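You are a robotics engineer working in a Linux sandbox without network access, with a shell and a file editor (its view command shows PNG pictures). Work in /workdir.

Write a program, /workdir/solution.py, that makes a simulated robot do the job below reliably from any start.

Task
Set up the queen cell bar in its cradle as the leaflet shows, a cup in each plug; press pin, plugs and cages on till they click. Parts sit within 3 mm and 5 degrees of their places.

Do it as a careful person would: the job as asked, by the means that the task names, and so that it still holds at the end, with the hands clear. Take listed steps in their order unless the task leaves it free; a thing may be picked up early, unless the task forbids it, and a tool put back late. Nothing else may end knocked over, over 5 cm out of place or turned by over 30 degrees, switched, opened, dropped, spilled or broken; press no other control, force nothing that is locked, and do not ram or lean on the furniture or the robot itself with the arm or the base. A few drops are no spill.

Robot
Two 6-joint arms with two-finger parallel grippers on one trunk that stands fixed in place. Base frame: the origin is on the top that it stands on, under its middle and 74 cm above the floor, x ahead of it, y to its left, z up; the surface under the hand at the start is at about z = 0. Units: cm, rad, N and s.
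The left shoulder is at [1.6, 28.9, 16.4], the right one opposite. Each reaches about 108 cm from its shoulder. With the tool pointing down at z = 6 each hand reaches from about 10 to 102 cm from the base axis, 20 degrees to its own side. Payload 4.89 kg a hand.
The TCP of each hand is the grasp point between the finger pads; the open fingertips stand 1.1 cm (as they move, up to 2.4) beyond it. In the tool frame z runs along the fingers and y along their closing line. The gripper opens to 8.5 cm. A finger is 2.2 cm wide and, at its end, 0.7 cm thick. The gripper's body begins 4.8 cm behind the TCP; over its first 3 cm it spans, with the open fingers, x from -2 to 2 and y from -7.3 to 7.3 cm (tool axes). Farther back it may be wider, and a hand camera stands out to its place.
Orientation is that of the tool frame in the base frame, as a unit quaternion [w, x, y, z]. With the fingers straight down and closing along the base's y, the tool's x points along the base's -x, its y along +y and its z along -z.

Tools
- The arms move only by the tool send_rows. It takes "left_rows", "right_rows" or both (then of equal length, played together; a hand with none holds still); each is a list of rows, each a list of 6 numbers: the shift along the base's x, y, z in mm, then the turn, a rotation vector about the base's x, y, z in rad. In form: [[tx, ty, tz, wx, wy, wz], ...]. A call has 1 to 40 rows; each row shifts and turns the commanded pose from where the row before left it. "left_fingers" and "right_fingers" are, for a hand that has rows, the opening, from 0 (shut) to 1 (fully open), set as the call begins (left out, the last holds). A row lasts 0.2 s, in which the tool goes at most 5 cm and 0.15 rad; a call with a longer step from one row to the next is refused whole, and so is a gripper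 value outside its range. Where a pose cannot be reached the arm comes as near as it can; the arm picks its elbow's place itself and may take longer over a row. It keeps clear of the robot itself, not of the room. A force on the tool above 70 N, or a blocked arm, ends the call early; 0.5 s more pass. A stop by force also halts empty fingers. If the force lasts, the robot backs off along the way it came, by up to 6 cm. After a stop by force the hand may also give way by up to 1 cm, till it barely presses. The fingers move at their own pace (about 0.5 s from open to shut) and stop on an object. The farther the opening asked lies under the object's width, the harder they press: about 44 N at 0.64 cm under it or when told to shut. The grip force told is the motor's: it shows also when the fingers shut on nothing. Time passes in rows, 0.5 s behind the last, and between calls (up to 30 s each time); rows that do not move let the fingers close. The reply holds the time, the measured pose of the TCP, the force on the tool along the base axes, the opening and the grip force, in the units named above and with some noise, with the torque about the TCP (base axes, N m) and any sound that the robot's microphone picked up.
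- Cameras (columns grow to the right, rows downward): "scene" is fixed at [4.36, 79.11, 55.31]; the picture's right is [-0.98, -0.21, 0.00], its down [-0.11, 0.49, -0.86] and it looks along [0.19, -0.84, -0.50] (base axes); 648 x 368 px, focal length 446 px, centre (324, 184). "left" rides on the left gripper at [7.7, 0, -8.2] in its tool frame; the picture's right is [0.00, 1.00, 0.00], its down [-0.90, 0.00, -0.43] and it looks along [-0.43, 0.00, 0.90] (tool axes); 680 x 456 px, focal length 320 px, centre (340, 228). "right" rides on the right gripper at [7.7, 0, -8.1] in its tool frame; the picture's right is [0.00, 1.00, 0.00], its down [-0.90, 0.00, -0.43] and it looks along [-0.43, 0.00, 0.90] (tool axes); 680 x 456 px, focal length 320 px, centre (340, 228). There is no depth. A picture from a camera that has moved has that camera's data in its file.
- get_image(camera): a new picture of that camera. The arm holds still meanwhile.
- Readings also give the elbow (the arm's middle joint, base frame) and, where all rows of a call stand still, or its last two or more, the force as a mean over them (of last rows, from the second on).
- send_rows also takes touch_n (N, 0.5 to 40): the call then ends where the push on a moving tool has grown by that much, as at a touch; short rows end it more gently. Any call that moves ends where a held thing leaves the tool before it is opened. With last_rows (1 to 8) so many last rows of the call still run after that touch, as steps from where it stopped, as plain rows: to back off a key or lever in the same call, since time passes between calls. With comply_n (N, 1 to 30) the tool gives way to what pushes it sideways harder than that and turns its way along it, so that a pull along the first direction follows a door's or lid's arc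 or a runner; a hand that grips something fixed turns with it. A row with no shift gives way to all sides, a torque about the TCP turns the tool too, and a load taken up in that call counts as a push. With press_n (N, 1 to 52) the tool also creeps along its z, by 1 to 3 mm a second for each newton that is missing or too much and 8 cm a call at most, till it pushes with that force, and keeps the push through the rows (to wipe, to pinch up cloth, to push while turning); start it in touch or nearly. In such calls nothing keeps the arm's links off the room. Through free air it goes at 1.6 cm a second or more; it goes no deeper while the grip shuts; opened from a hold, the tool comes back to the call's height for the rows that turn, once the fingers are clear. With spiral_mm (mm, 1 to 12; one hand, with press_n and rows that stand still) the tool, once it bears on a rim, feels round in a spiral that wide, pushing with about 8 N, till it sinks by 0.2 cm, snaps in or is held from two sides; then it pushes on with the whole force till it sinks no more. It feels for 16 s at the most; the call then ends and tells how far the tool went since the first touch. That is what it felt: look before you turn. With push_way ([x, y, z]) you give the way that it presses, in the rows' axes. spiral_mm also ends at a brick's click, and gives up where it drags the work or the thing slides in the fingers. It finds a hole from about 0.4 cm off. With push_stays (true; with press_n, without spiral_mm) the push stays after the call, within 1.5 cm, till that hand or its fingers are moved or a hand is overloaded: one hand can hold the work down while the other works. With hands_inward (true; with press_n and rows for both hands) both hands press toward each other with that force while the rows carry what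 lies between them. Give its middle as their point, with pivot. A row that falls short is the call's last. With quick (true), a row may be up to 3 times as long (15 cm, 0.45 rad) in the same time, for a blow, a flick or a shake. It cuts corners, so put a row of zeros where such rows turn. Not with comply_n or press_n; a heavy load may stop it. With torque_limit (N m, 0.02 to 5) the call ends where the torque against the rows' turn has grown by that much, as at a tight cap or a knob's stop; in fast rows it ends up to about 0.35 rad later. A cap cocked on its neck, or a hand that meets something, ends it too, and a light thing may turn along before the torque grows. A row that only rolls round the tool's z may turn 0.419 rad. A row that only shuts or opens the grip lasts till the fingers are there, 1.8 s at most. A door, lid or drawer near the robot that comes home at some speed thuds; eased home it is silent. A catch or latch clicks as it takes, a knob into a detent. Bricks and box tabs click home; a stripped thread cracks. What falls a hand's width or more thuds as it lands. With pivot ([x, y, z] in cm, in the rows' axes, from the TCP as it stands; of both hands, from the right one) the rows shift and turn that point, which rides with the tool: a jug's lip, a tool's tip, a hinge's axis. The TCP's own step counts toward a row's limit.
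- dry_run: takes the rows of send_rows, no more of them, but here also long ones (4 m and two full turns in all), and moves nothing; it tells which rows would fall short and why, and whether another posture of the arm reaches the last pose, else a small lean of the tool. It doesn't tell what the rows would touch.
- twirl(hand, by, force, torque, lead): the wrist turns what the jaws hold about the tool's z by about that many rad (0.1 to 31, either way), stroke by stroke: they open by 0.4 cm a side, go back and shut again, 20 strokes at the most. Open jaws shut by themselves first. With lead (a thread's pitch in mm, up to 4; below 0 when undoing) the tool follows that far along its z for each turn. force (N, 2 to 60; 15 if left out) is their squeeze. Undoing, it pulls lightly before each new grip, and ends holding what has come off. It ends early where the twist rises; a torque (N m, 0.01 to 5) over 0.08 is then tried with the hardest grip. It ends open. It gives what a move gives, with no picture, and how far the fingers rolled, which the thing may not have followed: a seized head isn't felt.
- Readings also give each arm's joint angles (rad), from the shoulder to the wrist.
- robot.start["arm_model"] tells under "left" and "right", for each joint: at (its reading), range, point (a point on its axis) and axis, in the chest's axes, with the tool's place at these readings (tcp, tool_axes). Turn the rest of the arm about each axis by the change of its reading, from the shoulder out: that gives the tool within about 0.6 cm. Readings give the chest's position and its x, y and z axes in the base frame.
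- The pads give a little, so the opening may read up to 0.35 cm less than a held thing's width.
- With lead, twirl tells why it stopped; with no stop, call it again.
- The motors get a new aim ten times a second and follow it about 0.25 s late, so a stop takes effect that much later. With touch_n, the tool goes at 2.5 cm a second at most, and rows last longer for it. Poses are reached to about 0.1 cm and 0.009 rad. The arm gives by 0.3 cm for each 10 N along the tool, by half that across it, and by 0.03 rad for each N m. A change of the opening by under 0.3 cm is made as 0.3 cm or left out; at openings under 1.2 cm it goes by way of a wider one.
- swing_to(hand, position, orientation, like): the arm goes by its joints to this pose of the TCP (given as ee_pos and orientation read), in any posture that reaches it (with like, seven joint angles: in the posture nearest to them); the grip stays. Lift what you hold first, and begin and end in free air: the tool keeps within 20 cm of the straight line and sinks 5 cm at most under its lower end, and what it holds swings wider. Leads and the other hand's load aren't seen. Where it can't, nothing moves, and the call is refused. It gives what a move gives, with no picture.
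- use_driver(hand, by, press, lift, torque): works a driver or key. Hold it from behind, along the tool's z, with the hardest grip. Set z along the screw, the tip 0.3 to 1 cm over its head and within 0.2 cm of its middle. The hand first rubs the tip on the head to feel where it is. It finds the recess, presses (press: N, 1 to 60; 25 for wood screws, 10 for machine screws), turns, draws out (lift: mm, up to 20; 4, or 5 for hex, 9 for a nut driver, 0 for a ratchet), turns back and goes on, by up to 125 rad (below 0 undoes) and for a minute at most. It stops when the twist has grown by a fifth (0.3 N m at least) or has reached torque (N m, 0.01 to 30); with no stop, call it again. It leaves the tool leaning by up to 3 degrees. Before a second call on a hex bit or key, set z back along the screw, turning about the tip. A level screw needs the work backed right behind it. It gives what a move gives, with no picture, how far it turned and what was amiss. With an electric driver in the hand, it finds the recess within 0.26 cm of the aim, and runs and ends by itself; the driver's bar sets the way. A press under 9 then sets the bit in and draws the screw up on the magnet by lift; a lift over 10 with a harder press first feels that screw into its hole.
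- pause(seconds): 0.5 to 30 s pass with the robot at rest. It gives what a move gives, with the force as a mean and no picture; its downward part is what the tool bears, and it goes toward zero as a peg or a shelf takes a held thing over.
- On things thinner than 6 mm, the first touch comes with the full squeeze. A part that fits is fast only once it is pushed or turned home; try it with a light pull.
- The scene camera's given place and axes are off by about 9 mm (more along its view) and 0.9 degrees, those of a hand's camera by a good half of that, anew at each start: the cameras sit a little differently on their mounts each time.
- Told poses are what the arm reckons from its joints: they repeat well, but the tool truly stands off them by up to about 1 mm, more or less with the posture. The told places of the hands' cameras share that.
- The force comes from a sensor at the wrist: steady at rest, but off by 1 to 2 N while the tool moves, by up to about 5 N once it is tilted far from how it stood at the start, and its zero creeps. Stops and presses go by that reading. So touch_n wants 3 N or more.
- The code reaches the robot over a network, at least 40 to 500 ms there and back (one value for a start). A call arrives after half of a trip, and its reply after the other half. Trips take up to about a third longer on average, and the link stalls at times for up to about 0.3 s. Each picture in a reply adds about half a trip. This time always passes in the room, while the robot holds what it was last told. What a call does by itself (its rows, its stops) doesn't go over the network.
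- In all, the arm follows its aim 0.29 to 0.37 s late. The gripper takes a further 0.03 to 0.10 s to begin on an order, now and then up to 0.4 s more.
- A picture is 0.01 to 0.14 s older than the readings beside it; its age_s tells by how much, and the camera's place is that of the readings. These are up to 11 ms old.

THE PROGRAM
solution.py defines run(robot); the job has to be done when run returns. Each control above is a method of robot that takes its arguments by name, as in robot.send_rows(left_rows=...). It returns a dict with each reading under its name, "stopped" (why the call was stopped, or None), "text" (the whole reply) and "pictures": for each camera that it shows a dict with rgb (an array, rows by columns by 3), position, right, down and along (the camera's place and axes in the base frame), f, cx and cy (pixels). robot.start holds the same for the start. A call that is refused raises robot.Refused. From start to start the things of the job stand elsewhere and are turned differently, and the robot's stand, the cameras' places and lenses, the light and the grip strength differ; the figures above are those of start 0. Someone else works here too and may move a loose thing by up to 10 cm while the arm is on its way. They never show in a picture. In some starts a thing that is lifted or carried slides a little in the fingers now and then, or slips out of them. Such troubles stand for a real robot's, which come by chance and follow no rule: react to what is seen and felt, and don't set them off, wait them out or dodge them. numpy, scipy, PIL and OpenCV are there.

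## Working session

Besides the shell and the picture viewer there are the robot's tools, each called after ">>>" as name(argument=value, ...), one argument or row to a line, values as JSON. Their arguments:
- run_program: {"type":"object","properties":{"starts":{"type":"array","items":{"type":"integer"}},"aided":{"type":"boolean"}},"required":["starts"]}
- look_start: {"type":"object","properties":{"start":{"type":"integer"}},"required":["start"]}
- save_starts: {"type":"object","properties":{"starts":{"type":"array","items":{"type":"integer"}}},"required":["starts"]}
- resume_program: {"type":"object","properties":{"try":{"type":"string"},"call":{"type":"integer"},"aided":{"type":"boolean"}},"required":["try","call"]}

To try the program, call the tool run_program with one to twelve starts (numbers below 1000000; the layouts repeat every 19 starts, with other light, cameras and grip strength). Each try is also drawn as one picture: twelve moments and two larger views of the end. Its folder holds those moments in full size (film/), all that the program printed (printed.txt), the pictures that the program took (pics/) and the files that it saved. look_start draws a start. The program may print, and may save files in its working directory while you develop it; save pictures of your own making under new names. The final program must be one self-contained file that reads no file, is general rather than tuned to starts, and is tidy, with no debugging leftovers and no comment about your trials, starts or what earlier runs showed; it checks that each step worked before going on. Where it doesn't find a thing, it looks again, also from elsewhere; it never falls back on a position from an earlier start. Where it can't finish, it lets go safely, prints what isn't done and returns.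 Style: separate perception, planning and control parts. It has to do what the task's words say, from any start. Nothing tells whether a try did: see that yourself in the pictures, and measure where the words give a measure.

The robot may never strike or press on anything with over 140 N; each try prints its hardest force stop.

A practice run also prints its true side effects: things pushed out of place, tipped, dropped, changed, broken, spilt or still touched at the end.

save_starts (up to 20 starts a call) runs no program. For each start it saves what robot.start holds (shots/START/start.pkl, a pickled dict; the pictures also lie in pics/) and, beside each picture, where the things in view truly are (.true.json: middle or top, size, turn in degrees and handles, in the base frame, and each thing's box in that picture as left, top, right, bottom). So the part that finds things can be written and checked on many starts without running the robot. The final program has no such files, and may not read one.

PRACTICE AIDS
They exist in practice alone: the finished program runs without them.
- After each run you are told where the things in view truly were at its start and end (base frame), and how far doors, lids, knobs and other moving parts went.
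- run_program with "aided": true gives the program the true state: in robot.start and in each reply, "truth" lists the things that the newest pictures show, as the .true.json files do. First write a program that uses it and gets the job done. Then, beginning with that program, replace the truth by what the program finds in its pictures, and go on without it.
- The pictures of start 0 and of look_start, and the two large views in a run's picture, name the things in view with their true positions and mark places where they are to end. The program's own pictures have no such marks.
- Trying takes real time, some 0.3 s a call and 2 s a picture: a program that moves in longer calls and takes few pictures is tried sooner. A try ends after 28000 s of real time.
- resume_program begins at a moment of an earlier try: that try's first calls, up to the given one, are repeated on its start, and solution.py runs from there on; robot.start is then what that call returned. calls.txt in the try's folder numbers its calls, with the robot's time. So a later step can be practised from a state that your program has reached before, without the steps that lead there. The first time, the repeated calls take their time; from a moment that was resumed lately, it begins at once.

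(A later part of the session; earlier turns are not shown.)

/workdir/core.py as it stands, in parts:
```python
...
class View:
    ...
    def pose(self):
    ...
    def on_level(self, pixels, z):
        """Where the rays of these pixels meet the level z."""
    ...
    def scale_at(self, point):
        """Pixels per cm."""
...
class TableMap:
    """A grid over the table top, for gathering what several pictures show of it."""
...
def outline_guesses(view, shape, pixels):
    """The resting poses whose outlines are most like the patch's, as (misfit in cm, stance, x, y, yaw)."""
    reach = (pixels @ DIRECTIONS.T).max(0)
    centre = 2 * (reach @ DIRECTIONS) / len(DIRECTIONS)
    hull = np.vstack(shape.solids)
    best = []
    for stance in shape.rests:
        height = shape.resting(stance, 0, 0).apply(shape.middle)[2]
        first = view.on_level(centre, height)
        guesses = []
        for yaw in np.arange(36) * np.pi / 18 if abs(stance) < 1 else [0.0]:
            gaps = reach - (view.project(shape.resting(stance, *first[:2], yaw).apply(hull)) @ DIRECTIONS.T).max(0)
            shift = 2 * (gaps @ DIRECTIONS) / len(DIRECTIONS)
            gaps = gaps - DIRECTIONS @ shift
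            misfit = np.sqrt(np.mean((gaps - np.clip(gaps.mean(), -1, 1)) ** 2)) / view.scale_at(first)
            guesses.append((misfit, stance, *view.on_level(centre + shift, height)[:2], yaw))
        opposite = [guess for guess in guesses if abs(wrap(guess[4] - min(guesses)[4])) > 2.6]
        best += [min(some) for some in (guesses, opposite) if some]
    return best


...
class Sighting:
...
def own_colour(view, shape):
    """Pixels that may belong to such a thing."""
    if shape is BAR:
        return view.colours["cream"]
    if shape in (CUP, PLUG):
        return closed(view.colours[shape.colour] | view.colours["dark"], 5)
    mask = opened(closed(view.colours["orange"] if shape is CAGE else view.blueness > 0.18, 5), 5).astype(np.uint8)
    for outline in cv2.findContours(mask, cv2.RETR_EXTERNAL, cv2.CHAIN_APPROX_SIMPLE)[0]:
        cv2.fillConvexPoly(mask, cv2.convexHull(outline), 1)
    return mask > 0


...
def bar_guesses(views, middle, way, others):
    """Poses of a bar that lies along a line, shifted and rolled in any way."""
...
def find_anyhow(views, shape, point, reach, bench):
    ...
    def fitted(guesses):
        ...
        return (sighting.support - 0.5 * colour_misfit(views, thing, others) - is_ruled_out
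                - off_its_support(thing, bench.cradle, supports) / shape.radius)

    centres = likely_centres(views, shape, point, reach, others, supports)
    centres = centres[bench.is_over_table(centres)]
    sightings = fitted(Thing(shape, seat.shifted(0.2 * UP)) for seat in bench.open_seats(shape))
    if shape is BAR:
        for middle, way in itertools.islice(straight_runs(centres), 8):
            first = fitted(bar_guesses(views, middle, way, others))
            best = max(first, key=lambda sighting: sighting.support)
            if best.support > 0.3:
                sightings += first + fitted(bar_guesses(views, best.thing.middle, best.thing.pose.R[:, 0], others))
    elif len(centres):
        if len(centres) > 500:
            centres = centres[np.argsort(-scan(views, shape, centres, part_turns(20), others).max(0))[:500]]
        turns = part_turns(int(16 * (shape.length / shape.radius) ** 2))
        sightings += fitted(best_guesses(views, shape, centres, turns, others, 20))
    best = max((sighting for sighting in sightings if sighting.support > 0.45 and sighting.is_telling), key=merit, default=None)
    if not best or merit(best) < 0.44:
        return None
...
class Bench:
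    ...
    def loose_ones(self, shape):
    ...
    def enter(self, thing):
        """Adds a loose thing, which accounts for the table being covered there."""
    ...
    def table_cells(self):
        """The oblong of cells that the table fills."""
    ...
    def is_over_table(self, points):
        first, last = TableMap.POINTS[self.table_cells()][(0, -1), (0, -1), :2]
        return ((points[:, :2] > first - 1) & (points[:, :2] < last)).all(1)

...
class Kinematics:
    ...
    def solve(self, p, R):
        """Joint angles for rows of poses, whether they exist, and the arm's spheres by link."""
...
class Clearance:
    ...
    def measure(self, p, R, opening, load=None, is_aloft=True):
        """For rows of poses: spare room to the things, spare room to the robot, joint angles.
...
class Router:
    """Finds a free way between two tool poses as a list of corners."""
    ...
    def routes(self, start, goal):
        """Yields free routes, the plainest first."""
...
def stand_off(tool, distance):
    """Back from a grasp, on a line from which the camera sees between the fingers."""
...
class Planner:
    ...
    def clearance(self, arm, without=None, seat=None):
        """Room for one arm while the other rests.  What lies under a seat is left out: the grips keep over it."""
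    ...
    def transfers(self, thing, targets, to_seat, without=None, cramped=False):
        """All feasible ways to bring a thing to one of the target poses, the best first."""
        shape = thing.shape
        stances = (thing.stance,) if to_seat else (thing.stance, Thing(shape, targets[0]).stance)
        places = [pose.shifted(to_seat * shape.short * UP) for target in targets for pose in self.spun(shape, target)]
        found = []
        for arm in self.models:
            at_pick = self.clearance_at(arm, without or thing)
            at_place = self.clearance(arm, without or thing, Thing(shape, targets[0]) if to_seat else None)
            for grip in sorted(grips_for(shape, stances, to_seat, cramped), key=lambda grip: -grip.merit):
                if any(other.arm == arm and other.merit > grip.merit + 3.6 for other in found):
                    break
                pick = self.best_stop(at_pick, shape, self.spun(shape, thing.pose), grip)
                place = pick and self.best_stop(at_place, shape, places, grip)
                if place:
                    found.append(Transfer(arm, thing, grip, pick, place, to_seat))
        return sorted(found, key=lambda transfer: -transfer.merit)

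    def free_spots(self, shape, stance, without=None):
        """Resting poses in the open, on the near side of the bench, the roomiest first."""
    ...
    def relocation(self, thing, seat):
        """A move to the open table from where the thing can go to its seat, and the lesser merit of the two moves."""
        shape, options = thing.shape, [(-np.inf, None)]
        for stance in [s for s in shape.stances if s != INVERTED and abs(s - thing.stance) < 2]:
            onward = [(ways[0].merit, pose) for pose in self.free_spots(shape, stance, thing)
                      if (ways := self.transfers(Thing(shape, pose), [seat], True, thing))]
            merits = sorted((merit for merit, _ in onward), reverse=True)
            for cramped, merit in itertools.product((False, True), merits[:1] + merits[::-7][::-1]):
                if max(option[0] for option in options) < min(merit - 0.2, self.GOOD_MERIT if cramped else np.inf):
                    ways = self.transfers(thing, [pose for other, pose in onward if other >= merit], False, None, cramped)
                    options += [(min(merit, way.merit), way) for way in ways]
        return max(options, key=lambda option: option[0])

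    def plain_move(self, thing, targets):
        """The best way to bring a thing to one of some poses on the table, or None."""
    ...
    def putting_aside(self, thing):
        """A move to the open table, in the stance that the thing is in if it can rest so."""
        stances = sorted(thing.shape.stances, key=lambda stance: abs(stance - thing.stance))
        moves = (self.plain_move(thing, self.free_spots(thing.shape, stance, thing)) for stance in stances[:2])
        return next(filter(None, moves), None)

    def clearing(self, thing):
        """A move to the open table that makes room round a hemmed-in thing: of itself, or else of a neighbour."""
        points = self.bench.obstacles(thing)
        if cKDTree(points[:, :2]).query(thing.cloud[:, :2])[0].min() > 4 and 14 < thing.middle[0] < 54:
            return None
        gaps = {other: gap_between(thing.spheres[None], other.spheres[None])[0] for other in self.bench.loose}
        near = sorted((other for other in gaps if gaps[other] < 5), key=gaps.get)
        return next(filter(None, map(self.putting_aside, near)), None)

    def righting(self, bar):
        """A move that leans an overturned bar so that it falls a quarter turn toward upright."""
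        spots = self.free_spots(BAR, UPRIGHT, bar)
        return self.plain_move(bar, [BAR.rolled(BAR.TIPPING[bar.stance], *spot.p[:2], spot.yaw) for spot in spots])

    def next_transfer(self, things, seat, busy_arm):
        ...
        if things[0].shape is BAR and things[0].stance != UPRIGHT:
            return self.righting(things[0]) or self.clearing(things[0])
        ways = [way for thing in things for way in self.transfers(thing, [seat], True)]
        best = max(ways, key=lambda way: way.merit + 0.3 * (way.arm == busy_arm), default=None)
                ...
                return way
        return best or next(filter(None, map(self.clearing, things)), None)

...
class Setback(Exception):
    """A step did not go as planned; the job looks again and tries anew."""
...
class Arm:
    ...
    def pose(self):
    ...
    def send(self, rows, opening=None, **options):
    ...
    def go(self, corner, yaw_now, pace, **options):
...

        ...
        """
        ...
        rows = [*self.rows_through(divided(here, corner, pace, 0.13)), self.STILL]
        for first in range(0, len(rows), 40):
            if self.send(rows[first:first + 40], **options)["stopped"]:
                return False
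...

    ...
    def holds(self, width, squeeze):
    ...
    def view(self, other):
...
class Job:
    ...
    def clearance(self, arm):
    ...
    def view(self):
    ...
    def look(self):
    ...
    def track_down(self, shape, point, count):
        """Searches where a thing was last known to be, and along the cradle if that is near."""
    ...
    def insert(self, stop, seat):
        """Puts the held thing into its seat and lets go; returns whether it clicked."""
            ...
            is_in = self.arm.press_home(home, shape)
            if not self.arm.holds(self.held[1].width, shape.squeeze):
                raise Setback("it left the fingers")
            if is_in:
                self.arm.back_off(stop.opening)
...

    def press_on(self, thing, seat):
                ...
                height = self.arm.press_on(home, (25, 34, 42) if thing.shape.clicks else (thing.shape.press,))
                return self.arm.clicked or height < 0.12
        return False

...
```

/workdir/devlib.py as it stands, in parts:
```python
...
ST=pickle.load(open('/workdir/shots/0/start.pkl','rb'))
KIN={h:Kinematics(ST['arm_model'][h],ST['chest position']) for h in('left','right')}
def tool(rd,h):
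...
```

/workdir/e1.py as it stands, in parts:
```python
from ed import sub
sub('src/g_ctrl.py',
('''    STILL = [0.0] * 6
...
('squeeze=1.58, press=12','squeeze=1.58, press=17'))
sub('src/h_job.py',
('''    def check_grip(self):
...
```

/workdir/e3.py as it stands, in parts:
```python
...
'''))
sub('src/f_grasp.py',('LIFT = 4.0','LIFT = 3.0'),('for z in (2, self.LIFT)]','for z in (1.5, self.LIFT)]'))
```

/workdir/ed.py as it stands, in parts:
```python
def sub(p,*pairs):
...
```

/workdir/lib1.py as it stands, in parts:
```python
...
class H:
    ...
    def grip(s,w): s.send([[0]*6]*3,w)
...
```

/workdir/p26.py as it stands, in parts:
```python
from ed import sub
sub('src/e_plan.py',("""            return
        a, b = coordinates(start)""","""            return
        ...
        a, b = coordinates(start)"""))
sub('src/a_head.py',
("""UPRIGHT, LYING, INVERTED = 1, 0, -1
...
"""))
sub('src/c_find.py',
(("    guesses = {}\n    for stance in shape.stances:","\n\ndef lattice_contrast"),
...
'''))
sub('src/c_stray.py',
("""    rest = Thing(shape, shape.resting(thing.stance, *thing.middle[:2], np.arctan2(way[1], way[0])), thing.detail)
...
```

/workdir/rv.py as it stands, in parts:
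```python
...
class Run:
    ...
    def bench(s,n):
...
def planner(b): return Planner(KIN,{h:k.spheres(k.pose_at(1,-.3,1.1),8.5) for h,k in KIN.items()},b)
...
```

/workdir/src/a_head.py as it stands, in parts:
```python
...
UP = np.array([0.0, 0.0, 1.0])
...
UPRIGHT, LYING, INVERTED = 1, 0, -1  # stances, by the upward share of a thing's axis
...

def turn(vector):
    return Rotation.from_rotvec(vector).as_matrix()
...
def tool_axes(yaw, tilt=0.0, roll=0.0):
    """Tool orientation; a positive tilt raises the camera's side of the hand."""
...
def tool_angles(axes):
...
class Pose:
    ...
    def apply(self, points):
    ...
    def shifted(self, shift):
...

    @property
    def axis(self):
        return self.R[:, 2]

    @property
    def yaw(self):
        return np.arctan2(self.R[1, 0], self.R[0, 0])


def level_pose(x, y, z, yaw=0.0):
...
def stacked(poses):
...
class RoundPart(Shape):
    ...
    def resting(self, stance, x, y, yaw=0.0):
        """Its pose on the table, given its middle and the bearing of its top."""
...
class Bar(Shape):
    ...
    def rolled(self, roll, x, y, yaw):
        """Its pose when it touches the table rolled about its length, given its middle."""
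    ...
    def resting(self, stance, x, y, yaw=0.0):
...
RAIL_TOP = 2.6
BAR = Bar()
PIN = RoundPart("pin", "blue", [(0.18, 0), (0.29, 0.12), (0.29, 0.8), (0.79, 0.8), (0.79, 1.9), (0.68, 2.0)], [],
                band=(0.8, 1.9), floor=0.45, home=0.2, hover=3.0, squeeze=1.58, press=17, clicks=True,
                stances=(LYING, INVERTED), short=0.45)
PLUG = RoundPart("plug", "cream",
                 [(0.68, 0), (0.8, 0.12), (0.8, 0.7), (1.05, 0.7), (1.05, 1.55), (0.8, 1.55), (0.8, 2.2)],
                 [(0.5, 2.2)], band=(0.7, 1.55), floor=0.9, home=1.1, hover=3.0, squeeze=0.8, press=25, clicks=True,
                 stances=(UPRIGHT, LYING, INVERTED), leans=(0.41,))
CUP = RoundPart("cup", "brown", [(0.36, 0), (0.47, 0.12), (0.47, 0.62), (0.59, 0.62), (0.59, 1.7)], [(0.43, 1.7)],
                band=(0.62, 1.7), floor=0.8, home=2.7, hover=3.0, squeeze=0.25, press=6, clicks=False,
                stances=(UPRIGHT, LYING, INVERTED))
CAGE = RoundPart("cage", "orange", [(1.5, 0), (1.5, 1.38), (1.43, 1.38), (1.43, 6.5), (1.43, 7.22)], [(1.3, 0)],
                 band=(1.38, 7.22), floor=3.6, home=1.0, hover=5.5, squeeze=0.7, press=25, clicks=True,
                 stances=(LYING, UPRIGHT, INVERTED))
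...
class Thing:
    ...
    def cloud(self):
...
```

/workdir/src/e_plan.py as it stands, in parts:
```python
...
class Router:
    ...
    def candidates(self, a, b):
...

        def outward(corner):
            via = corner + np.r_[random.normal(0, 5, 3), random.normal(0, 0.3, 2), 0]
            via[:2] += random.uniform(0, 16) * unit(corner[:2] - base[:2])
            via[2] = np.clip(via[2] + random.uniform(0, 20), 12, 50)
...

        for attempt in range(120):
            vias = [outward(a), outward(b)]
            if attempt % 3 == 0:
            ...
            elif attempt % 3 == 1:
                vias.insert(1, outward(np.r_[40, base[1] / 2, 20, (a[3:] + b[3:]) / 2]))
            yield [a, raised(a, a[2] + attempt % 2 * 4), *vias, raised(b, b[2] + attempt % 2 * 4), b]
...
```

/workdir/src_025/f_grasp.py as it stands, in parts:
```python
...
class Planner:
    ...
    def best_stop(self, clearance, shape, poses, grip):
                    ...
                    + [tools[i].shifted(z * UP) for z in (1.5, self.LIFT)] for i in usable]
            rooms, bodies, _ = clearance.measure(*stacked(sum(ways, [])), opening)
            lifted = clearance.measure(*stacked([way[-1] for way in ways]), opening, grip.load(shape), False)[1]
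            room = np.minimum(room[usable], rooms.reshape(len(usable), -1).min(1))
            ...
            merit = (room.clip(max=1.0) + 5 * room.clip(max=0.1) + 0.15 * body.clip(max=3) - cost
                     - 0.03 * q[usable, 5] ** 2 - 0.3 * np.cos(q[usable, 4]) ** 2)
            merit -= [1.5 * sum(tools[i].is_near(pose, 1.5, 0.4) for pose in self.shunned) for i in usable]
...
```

```bash
cd /workdir && cat > p27.py <<'EOF'
from ed import sub
sub('src/f_grasp.py',
("""        stances = (thing.stance,) if to_seat else (thing.stance, Thing(shape, targets[0]).stance)
""","""        put = Thing(shape, targets[0])
        stances = (thing.stance, put.stance) if put.is_on_table else (thing.stance,)
"""),
("""self.clearance(arm, without or thing, Thing(shape, targets[0]) if to_seat else None)""","""self.clearance(arm, without or thing, put if to_seat else None)"""),
("""        for stance in [s for s in shape.stances if s != INVERTED and abs(s - thing.stance) < 2]:
""","""        for stance in [stance for stance in shape.stances if stance != INVERTED]:
"""),
(("    def righting(self, bar):","        ways = [way for thing in things"),
'''    def righting(self, thing):
        """A move after which an overturned thing lies a quarter turn nearer to upright.

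        The bar is leant till it tips.  A small part is let go just over the table if the fingers have no room beside it.
        """
        if thing.shape is BAR:
            spots = self.free_spots(BAR, UPRIGHT, thing)
            return self.plain_move(thing, [BAR.rolled(BAR.TIPPING[thing.stance], *spot.p[:2], spot.yaw) for spot in spots])
        spots = self.free_spots(thing.shape, LYING, thing)
        return first(self.plain_move(thing, [spot.shifted(rise * UP) for spot in spots]) for rise in (0, 0.5, 1.0))

    def next_transfer(self, things, seat, busy_arm):
        """The best move toward filling a seat with one of some things, or None.  The arm that is out is preferred."""
        if all(thing.is_overturned for thing in things):
            return first(map(self.righting, things)) or first(map(self.clearing, things))
        things = [thing for thing in things if not thing.is_overturned]
'''),
("""        moves = (self.plain_move(thing, self.free_spots(thing.shape, stance, thing)) for stance in stances[:2])
        return next(filter(None, moves), None)
""","""        return first(self.plain_move(thing, self.free_spots(thing.shape, stance, thing)) for stance in stances[:2])
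"""),
("return next(filter(None, map(self.putting_aside, near)), None)","return first(map(self.putting_aside, near))"),
("return best or next(filter(None, map(self.clearing, things)), None)","return best or first(map(self.clearing, things))"))
sub('src/a_head.py',
("""def turn(vector):""",'''def first(results):
    """The first of some results that is not None, or else None."""
    return next(filter(None, results), None)


def turn(vector):'''),
("""    @property
    def middle(self):
        return self.pose.apply(self.shape.middle)
""","""    @property
    def is_on_table(self):
        return self.cloud[:, 2].min() < 0.2

    @property
    def middle(self):
        return self.pose.apply(self.shape.middle)
"""))
sub('src/g_ctrl.py',
("""        for first in range(0, len(rows), 40):
            if self.send(rows[first:first + 40], **options)["stopped"]:""","""        for start in range(0, len(rows), 40):
            if self.send(rows[start:start + 40], **options)["stopped"]:"""))
sub('src/c_find.py',
("        first = view.on_level(centre, height)\n","        place = view.on_level(centre, height)\n"),
("*first[:2], yaw)","*place[:2], yaw)"),("view.scale_at(first)","view.scale_at(place)"))
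sub('src/c_stray.py',
("            first = fitted(bar_guesses(views, middle, way, others))\n            best = max(first,","            rough = fitted(bar_guesses(views, middle, way, others))\n            best = max(rough,"),
("sightings += first + fitted","sightings += rough + fitted"))
sub('src/c_world.py',
("        first, last = TableMap.POINTS[self.table_cells()][(0, -1), (0, -1), :2]\n        return ((points[:, :2] > first - 1) & (points[:, :2] < last)).all(1)",
 "        low, high = TableMap.POINTS[self.table_cells()][(0, -1), (0, -1), :2]\n        return ((points[:, :2] > low - 1) & (points[:, :2] < high)).all(1)"))
sub('src/h_job.py',
("""        if shape is BAR:
            self.track_down(BAR, stop.pose.p, 1)  # it may have tipped over
        else:
            self.bench.enter(Thing(shape, stop.pose))
            self.look()
""","""        thing = Thing(shape, stop.pose)
        if shape is BAR or not thing.is_on_table:  # it may have tipped over
            self.track_down(shape, thing.middle, len(self.bench.loose_ones(shape)) + 1)
        else:
            self.bench.enter(thing)
            self.look()
"""),
("""            if not self.arm.holds(self.held[1].width, shape.squeeze):
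                raise Setback("it left the fingers")
            if is_in:""","""            if not (self.arm.clicked or self.arm.holds(self.held[1].width, shape.squeeze)):
                raise Setback("it left the fingers")
            if is_in:"""),
("return self.arm.clicked or height < 0.12","return self.arm.clicked if thing.shape.clicks else height < 0.12"))
EOF
python p27.py && python build.py && grep -n "first" core.py && cat > t26.py <<'EOF'
from rv import *
R=Run('025_start33'); b=R.bench(60); P=planner(b)
print([ (t.shape.name,t.middle,t.stance) for t in b.loose])
for shape in (PIN,CUP,PLUG,CAGE):
  for st in (INVERTED,0.41)[:1+(shape is PLUG)]:
    spot=P.free_spots(shape,INVERTED)[0]; t=Thing(shape,shape.resting(st,*spot.p[:2],0.7),10); b.loose.append(t)
    t0=time.time(); w=P.next_transfer([t],b.cradle@level_pose(3.5*(shape is not PIN),0,RAIL_TOP+shape.home),'left')
    print(shape.name,st,'%.1fs'%(time.time()-t0),w and (w.arm,w.to_seat,round(w.merit,2),w.grip.width,'pick',np.degrees(tool_angles((w.pick.pose@w.grip.tool).R)).round(),'place',np.degrees(tool_angles((w.place.pose@w.grip.tool).R)).round(),'low',Thing(shape,w.place.pose).cloud[:,2].min().round(2),w.place.pose.axis, 'g',round(w.grip.merit,2)))
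    b.loose.remove(t)
EOF
python t26.py
```

```text
28:def first(results):
29:    """The first of some results that is not None, or else None."""
186:    that seats it.  stances: how it can rest on the table, the usual way first.
621:        """Yields the merit and pose of oblongs that are full of evidence with none round them, best first."""
1037:    """Yields the middle and direction of runs among some points that are shaped like the bar, the fullest first."""
1355:        """The tool's pose, pointing down, at these angles of the first three joints."""
1454:        """Yields free routes, the plainest first."""
1697:        """All feasible ways to bring a thing to one of the target poses, the best first."""
1716:        """Resting poses in the open, on the near side of the bench, the roomiest first."""
1754:        return first(self.plain_move(thing, self.free_spots(thing.shape, stance, thing)) for stance in stances[:2])
1763:        return first(map(self.putting_aside, near))
1774:        return first(self.plain_move(thing, [spot.shifted(rise * UP) for spot in spots]) for rise in (0, 0.5, 1.0))
1779:            return first(map(self.righting, things)) or first(map(self.clearing, things))
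1789:        return best or first(map(self.clearing, things))
1802:        """Pairs of arm and tool pose at which the shut fingertips lie on a part's top once it is home, the best first."""
2198:        """Sees a thing in its seat, with more looks if the first leaves doubt; None if it is not there."""
2422:        """One try at a seat, or one move that prepares it.  What lies loose on the cradle comes first."""
[('plug', array([45.546, 39.038,  1.1  ]), 1), ('plug', array([10.455, 27.522,  1.1  ]), 1), ('cage', array([ 26.976, -47.389,   1.5  ]), 0), ('cup', array([18.06 , 22.074,  0.85 ]), 1), ('cage', array([ 42.649, -34.654,   1.5  ]), 0), ('cage', array([ 41.572, -21.736,   1.5  ]), 0), ('plug', array([32.673, 21.449,  1.1  ]), 1), ('plug', array([27.172, 24.692,  1.1  ]), 1), ('cage', array([ 46.171, -10.244,   1.5  ]), 0), ('cup', array([ 40.037, -12.627,   0.85 ]), 1), ('cup', array([42.116, 14.892,  0.85 ]), 1), ('cup', array([43.126,  8.566,  0.85 ]), 1), ('pin', array([ 23.129, -12.11 ,   1.   ]), -1)]
pin -1 1.5s ('left', False, np.float64(3.1), 1.58, 'pick', array([-60.,  60.,   0.]), 'place', array([-45., -30.,  -0.]), 'low', np.float64(0.52), array([ 0.707, -0.707,  0.   ]), 'g', np.float64(-0.38))
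cup -1 1.3s ('left', False, np.float64(2.84), 1.18, 'pick', array([-60.,  60.,   0.]), 'place', array([-45., -30.,  -0.]), 'low', np.float64(0.52), array([ 0.707, -0.707,  0.   ]), 'g', np.float64(-0.46))
plug -1 0.6s ('left', False, np.float64(3.12), 2.1, 'pick', array([-60., -30.,  -0.]), 'place', array([-90.,  60.,  -0.]), 'low', np.float64(0.01), array([0., 1., 0.]), 'g', np.float64(-0.66))
plug 0.41 0.3s ('left', True, np.float64(2.54), 2.1, 'pick', array([-140.,   -1.,    0.]), 'place', array([-75.,  65.,   0.]), 'low', np.float64(3.7), array([0., 0., 1.]), 'g', np.float64(-1.13))
cage -1 1.0s ('left', False, np.float64(3.75), 2.86, 'pick', array([-45., -45.,  -0.]), 'place', array([-45.,  45.,   0.]), 'low', np.float64(0.01), array([-0.707,  0.707,  0.   ]), 'g', np.float64(-0.09))
```

```bash
cd /workdir && grep -n "no free way" -B14 -A4 runs/025_start21/log.txt | cut -c1-240 | grep -v touch_n | head -60; grep -c "no free way" runs/02[345]*/log.txt
```

```text
130-PLAN t=480.2 plug seat [37.5   4.48  3.7 ] loose 1/9 0.1s right seat at [ 48.88 -12.78   1.15] st 0 m=2.61 g=-1.13 w=2.1 pick [-107.   -0.] 1.80 o=3.4 place [60. 65.] 1.94 o=3.4
131-  locate_resting #55 plug off [-0.  0. -0.  0. -0.  0.] sup 0.74 ev 1.58 st 0 0.1s err [0.03 0.02 0.05] true [48.9, -12.7, 1.1] yaw -9.0 tilt 65 
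132-  locate_resting #55 plug off [ 0.01  0.02 -0.    0.   -0.   -0.  ] sup 0.71 ev 1.24 st 0 0.1s err [0.04 0.04 0.05] true [48.9, -12.7, 1.1] yaw -9.0 tilt 65 
135-    send 496.9 right {'right_fingers': 0.15294117647058825} -> [49.16, -11.79, 3.38] F [0.6, -0.5, 0.0] w 2.09 18.5 {} 
136-  locate_held #56 plug off [ 0.01 -0.02  0.   -0.    0.01 -0.  ] sup 0.77 ev 1.61 st 1 0.1s err [-0.02  0.03  0.11] true [37.6, 4.5, 7.8] yaw 164.0 tilt 0 GUESS err [-0.02  0.06  0.11] 
139-    send 524.3 right {'press_n': 25.7, 'push_way': [0, 0, -1], 'spiral_mm': 3} -> [38.37, 6.1, 5.97] F [2.1, 1.2, 3.6] w 2.09 19.1 {'the right tool went since the first touch': [0.01, 0.17, -1.2], 'heard': 'snap'} stopped in row 3 (righ
140-  press_home plug ok=True h=-0.58 clicked=True lateral [0.02 0.19]
141-    send 525.9 right {'right_fingers': 0.4} -> [38.38, 6.11, 5.94] F [1.9, 1.3, 0.9] w 3.4 0.0 {} 
142-PLAN t=527.5 cup seat [ 37.49 -14.52   5.3 ] loose 4/8 0.9s right seat at [50.81 25.9   0.85] st 1 m=3.74 g=-0.16 w=1.18 pick [45. -0.] 1.95 o=2.5 place [15.  0.] 1.95 o=2.5
143-    send 529.9 right {'right_fingers': 0.2917647058823529} -> [40.41, 9.73, 7.25] F [2.1, 1.3, 0.5] w 2.48 0.0 {} 
144:SETBACK 529.9 #56 the right arm has no free way
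145-PLAN t=529.9 cup seat [ 37.49 -14.52   5.3 ] loose 4/8 0.8s right seat at [35.23 27.26  0.85] st 1 m=3.74 g=-0.16 w=1.18 pick [60. -0.] 1.95 o=2.5 place [15.  0.] 1.95 o=2.5
146:SETBACK 529.9 #56 the right arm has no free way
147-PLAN t=529.9 cup seat [ 37.49 -14.52   5.3 ] loose 4/8 0.9s right seat at [14.55 18.23  0.85] st 1 m=3.74 g=-0.16 w=1.18 pick [75. -0.] 1.95 o=2.5 place [15.  0.] 1.95 o=2.5
148-  locate_resting #57 cup off [-0. -0.  0. -0.  0. -0.] sup 0.88 ev 2.44 st 1 0.1s err [-0.02 -0.04 -0.05] true [14.5, 18.3, 0.9] yaw -156.0 tilt 0 
149-  locate_resting #57 cup off [ 0.07  0.26 -0.   -0.   -0.    0.  ] sup 0.67 ev 1.73 st -1 0.1s err [ 0.05  0.21 -0.05] true [14.5, 18.3, 0.9] yaw -156.0 tilt 0 
runs/023_start0/log.txt:0
runs/023_start11/log.txt:0
runs/023_start14/log.txt:0
runs/023_start4/log.txt:0
runs/023_start5/log.txt:0
runs/023_start7/log.txt:0
runs/024_start12/log.txt:0
runs/024_start24/log.txt:0
runs/024_start25/log.txt:0
runs/024_start26/log.txt:0
runs/024_start28/log.txt:1
runs/024_start29/log.txt:0
runs/024_start30/log.txt:0
runs/024_start31/log.txt:0
runs/024_start32/log.txt:0
runs/024_start33/log.txt:0
runs/024_start34/log.txt:0
runs/024_start35/log.txt:0
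runs/025_start0/log.txt:0
runs/025_start14/log.txt:0
runs/025_start21/log.txt:2
runs/025_start22/log.txt:0
runs/025_start32/log.txt:0
runs/025_start33/log.txt:0
runs/025_start4/log.txt:0
runs/025_start5/log.txt:0
```

```bash
cd /workdir && cat > t27.py <<'EOF'
from rv import *
R=Run('025_start21'); b=R.bench(57); P=planner(b)
start=Pose(np.array([40.41,9.73,7.25]),tool_axes(np.radians(60),np.radians(65)))
C=P.clearance('right')
for dz in (0,1,2,3,5,8,12): print(dz,[x.round(2) for x in C.measure(*stacked([start.shifted(dz*UP)]),2.5)])
for g,yaw in (((50.8,25.9,9),45),((35.2,27.3,9),60),((14.5,18.2,9),75)):
    goal=Pose(np.array(g,float),tool_axes(np.radians(yaw)))
    t=time.time(); r=list(itertools.islice(Router(C,2.5).routes(start,goal),3)); print(len(r),time.time()-t, [x.round(2) for x in C.measure(*stacked([goal]),2.5)])
    if r: print(np.array(r[0]))
EOF
python t27.py; grep -n "no free way" -B6 -A3 runs/024_start28/log.txt | cut -c1-240
```

```text
0 [array([1.47]), array([4.05]), array([[ 0.84,  1.21,  0.49,  0.57,  1.76, -0.09]])]
1 [array([1.6]), array([3.91]), array([[ 0.84,  1.2 ,  0.47,  0.55,  1.76, -0.09]])]
2 [array([1.6]), array([3.76]), array([[ 0.84,  1.2 ,  0.46,  0.53,  1.76, -0.09]])]
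3 [array([1.6]), array([3.6]), array([[ 0.84,  1.19,  0.44,  0.51,  1.76, -0.09]])]
5 [array([1.6]), array([3.28]), array([[ 0.84,  1.19,  0.4 ,  0.46,  1.76, -0.09]])]
8 [array([1.6]), array([2.72]), array([[ 0.84,  1.19,  0.31,  0.38,  1.76, -0.09]])]
12 [array([-inf]), array([-inf]), array([[ 0.84,  1.28,  0.04,  0.19,  1.76, -0.09]])]
3 0.02573418617248535 [array([1.6]), array([8.87]), array([[0.82, 0.87, 0.97, 1.84, 1.57, 0.04]])]
[[40.41   9.73   7.25   1.047  1.134  0.   ]
 [50.8   25.9    9.     0.785  0.     0.   ]]
3 0.025033235549926758 [array([1.6]), array([3.53]), array([[ 0.99,  0.72,  1.26,  1.97,  1.57, -0.05]])]
[[40.41   9.73   7.25   1.047  1.134  0.   ]
 [35.2   27.3    9.     1.047  0.     0.   ]]
3 0.025017499923706055 [array([1.6]), array([5.]), array([[ 1.21,  0.41,  1.76,  2.17,  1.57, -0.1 ]])]
[[40.41   9.73   7.25   1.047  1.134  0.   ]
 [14.5   18.2    9.     1.309  0.     0.   ]]
159-    send 527.6 right {'right_fingers': 0.4894117647058824} -> [8.55, -13.2, 60.18] F [0.0, -0.5, -0.4] w 4.15 0.0 {} 
160-  locate_resting #54 cage off [-0.  0.  0. -0.  0.  0.] sup 0.67 shown 1.00 0.0s err [-0.15  0.02 -0.  ] true [50.3, -24.1, 1.5] yaw 2.0 tilt 91 
161-    send 538.1 right {'touch_n': 6} -> [52.79, -23.83, 3.65] F [0.7, -0.4, 0.7] w 4.15 0.1 {} 
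162-    send 543.5 right {'touch_n': 5} -> [52.35, -23.92, 2.77] F [0.5, -0.1, 0.5] w 4.15 0.0 {} 
163-    send 544.6 right {'touch_n': 5} -> [52.27, -23.85, 2.89] F [0.5, -0.3, 0.1] w 4.15 0.1 {} 
164-    send 546.1 right {'right_fingers': 0.25411764705882356} -> [52.27, -23.84, 2.89] F [0.6, -0.3, 0.3] w 2.92 24.2 {} 
165:SETBACK 547.5 #54 the right arm has no free way
166-  locate_held #55 cage off [ 0.01  0.09 -0.06 -0.    0.02  0.  ] sup 0.62 shown 1.00 0.4s err [-0.15 -0.08  0.09] true [24.0, 0.2, 4.5] yaw -30.0 tilt 91 GUESS err [-0.1  -0.16 -0.  ] 
167-    send 559.4 right {'touch_n': 3} -> [25.51, 1.59, 2.87] F [0.6, 0.1, 1.3] w 2.92 24.0 {} stopped in row 8 (right hand): the force on the tool changed by as much as was asked; the commanded pose now l
168-    send 561.0 right {'right_fingers': 0.4894117647058824} -> [25.51, 1.59, 2.87] F [0.5, 0.1, 0.6] w 4.12 0.0 {} 
```

```bash
cd /workdir && ls runs/025_start21 | head; grep -n -E " 52[0-9]\.[0-9]| 53[0-9]\.[0-9]" runs/025_start21/calls.txt | cut -c1-250 | head -20; python - <<'EOF'
from rv import *
R=Run('025_start21')
for n in (56,57): v=R.view(n); print(v.tool.p,np.degrees(tool_angles(v.tool.R)),KIN['right'].solve(*stacked([v.tool]))[0])
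v=R.view(56); t=Pose(np.array([38.38,6.11,5.94]),v.tool.R)
for d in (0,2,4,5,6): print(d,stand_off(t,d).p,KIN['right'].solve(*stacked([stand_off(t,d)]))[:2])
print(ST['arm_model']['right']['range'])
EOF
```

```text
calls.txt
film
film.png
log.txt
pics
printed.txt
rec.pkl
solution.py
322:322 524.3 s send_rows
323:323 525.9 s send_rows
324:324 527.5 s send_rows
325:325 529.9 s send_rows
326:326 531.9 s dry_run
327:327 535.1 s send_rows
328:328 535.2 s get_image
329:329 536.9 s send_rows
330:330 539.1 s send_rows
[38.46   6.006  9.726] [60.493 65.359  0.458] [[ 0.827  1.031  0.782  0.681  1.77  -0.096]]
[14.6   18.216  9.156] [74.795 -0.182 -0.139] [[ 1.208  0.408  1.761  2.173  1.573 -0.098]]
0 [38.38  6.11  5.94] (array([[ 0.829,  1.066,  0.813,  0.747,  1.769, -0.096]]), array([ True]))
2 [39.289  7.684  6.774] (array([[ 0.834,  1.12 ,  0.683,  0.671,  1.764, -0.094]]), array([ True]))
4 [40.198  9.258  7.608] (array([[ 0.839,  1.188,  0.524,  0.58 ,  1.76 , -0.092]]), array([ True]))
5 [40.653 10.045  8.025] (array([[ 0.841,  1.233,  0.422,  0.523,  1.758, -0.091]]), array([ True]))
6 [41.108 10.833  8.441] (array([[ 0.843,  1.294,  0.288,  0.449,  1.756, -0.09 ]]), array([False]))
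[[-2.96706, 2.96706], [-1.65806, 1.95477], [0.0, 0.0], [0.03491, 2.86234], [-1.15192, 4.76475], [-2.96706, 2.96706], [-3.05433, 3.05433]]
```

```bash
cd /workdir && grep -h "DRY" runs/0[12]*/log.txt | cut -c1-330 | sed -E 's/[0-9]+(\.[0-9]+)?/N/g' | sort | uniq -c | sort -rn | head; grep -c DRY runs/02[1345]*/log.txt | grep -v ":0"; python - <<'EOF'
from rv import *
L=[]
for d in sorted(glob.glob('runs/02[1345]*')):
    try: R=Run(d[5:])
    except Exception as e: continue
    for n,r in R.V.items():
        q=KIN[r['hand']].solve(r['tool'][0][None],r['tool'][1][None])[0][0]; L.append((round(q[2],2),d[5:],n))
print(sorted(L)[:25])
EOF
```

```text
      3     DRY refused right hand would fall short: row N, N, N, N, N, N (row N: the arm would meet the robot's body; short by N cm and N rad; another posture of the arm reaches the last pose)
      1     DRY refused right hand would fall short: row N, N, N, N, N, N, N (row N: the arm would meet the robot's body; short by N cm and N rad; another posture of the arm reaches the last pose)
runs/024_start12/log.txt:1
runs/024_start31/log.txt:2
[(np.float64(0.3), '025_start22', 53), (np.float64(0.32), '024_start33', 134), (np.float64(0.32), '025_start33', 17), (np.float64(0.33), '024_start24', 17), (np.float64(0.33), '024_start33', 17), (np.float64(0.37), '024_start12', 15), (np.float64(0.37), '024_start29', 18), (np.float64(0.38), '025_start21', 73), (np.float64(0.39), '021_start12', 15), (np.float64(0.39), '024_start31', 15), (np.float64(0.39), '024_start31', 19), (np.float64(0.4), '024_start12', 19), (np.float64(0.41), '021_start12', 19), (np.float64(0.41), '021_start22', 46), (np.float64(0.48), '024_start30', 63), (np.float64(0.49), '024_start30', 54), (np.float64(0.51), '024_start25', 53), (np.float64(0.56), '021_start23', 24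), (np.float64(0.56), '023_start4', 24), (np.float64(0.58), '024_start28', 18), (np.float64(0.59), '025_start21', 51), (np.float64(0.6), '023_start11', 12), (np.float64(0.6), '025_start0', 12), (np.float64(0.6), '025_start0', 32), (np.float64(0.6), '025_start14', 27)]
```

```bash
cd /workdir && cat > p28.py <<'EOF'
from ed import sub
sub('src/e_plan.py',
("""        def outward(corner):""","""        def near(corner):"""),
("random.uniform(0, 16) * unit","random.uniform(-8, 16) * unit"),
("[outward(a), outward(b)]","[near(a), near(b)]"),
("vias.insert(1, outward(","vias.insert(1, near("),
("range(120)","range(180)"))
sub('src/f_grasp.py',
("""            rooms, bodies, _ = clearance.measure(*stacked(sum(ways, [])), opening)
""","""            rooms, bodies, joints = clearance.measure(*stacked(sum(ways, [])), opening)
            elbow = joints[:, 2].reshape(len(usable), -1).min(1)
"""),
("""                     - 0.03 * q[usable, 5] ** 2 - 0.3 * np.cos(q[usable, 4]) ** 2)""",
"""                     - 0.03 * q[usable, 5] ** 2 - 0.3 * np.cos(q[usable, 4]) ** 2 - 2 * (0.6 - elbow).clip(0))"""))
EOF
python p28.py && python build.py inject.py exp_drop.py rec.py && python t26.py | tail -5
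```

```text
pin -1 1.5s ('left', False, np.float64(3.1), 1.58, 'pick', array([-60.,  60.,   0.]), 'place', array([-45., -30.,  -0.]), 'low', np.float64(0.52), array([ 0.707, -0.707,  0.   ]), 'g', np.float64(-0.38))
cup -1 1.2s ('left', False, np.float64(2.84), 1.18, 'pick', array([-60.,  60.,   0.]), 'place', array([-45., -30.,  -0.]), 'low', np.float64(0.52), array([ 0.707, -0.707,  0.   ]), 'g', np.float64(-0.46))
plug -1 0.6s ('left', False, np.float64(3.12), 2.1, 'pick', array([-60., -30.,  -0.]), 'place', array([-90.,  60.,  -0.]), 'low', np.float64(0.01), array([0., 1., 0.]), 'g', np.float64(-0.66))
plug 0.41 0.3s ('left', True, np.float64(2.54), 2.1, 'pick', array([-140.,   -1.,    0.]), 'place', array([-75.,  65.,   0.]), 'low', np.float64(3.7), array([0., 0., 1.]), 'g', np.float64(-1.13))
cage -1 1.1s ('left', False, np.float64(3.75), 2.86, 'pick', array([-45., -45.,  -0.]), 'place', array([-45.,  45.,   0.]), 'low', np.float64(0.01), array([-0.707,  0.707,  0.   ]), 'g', np.float64(-0.09))
```

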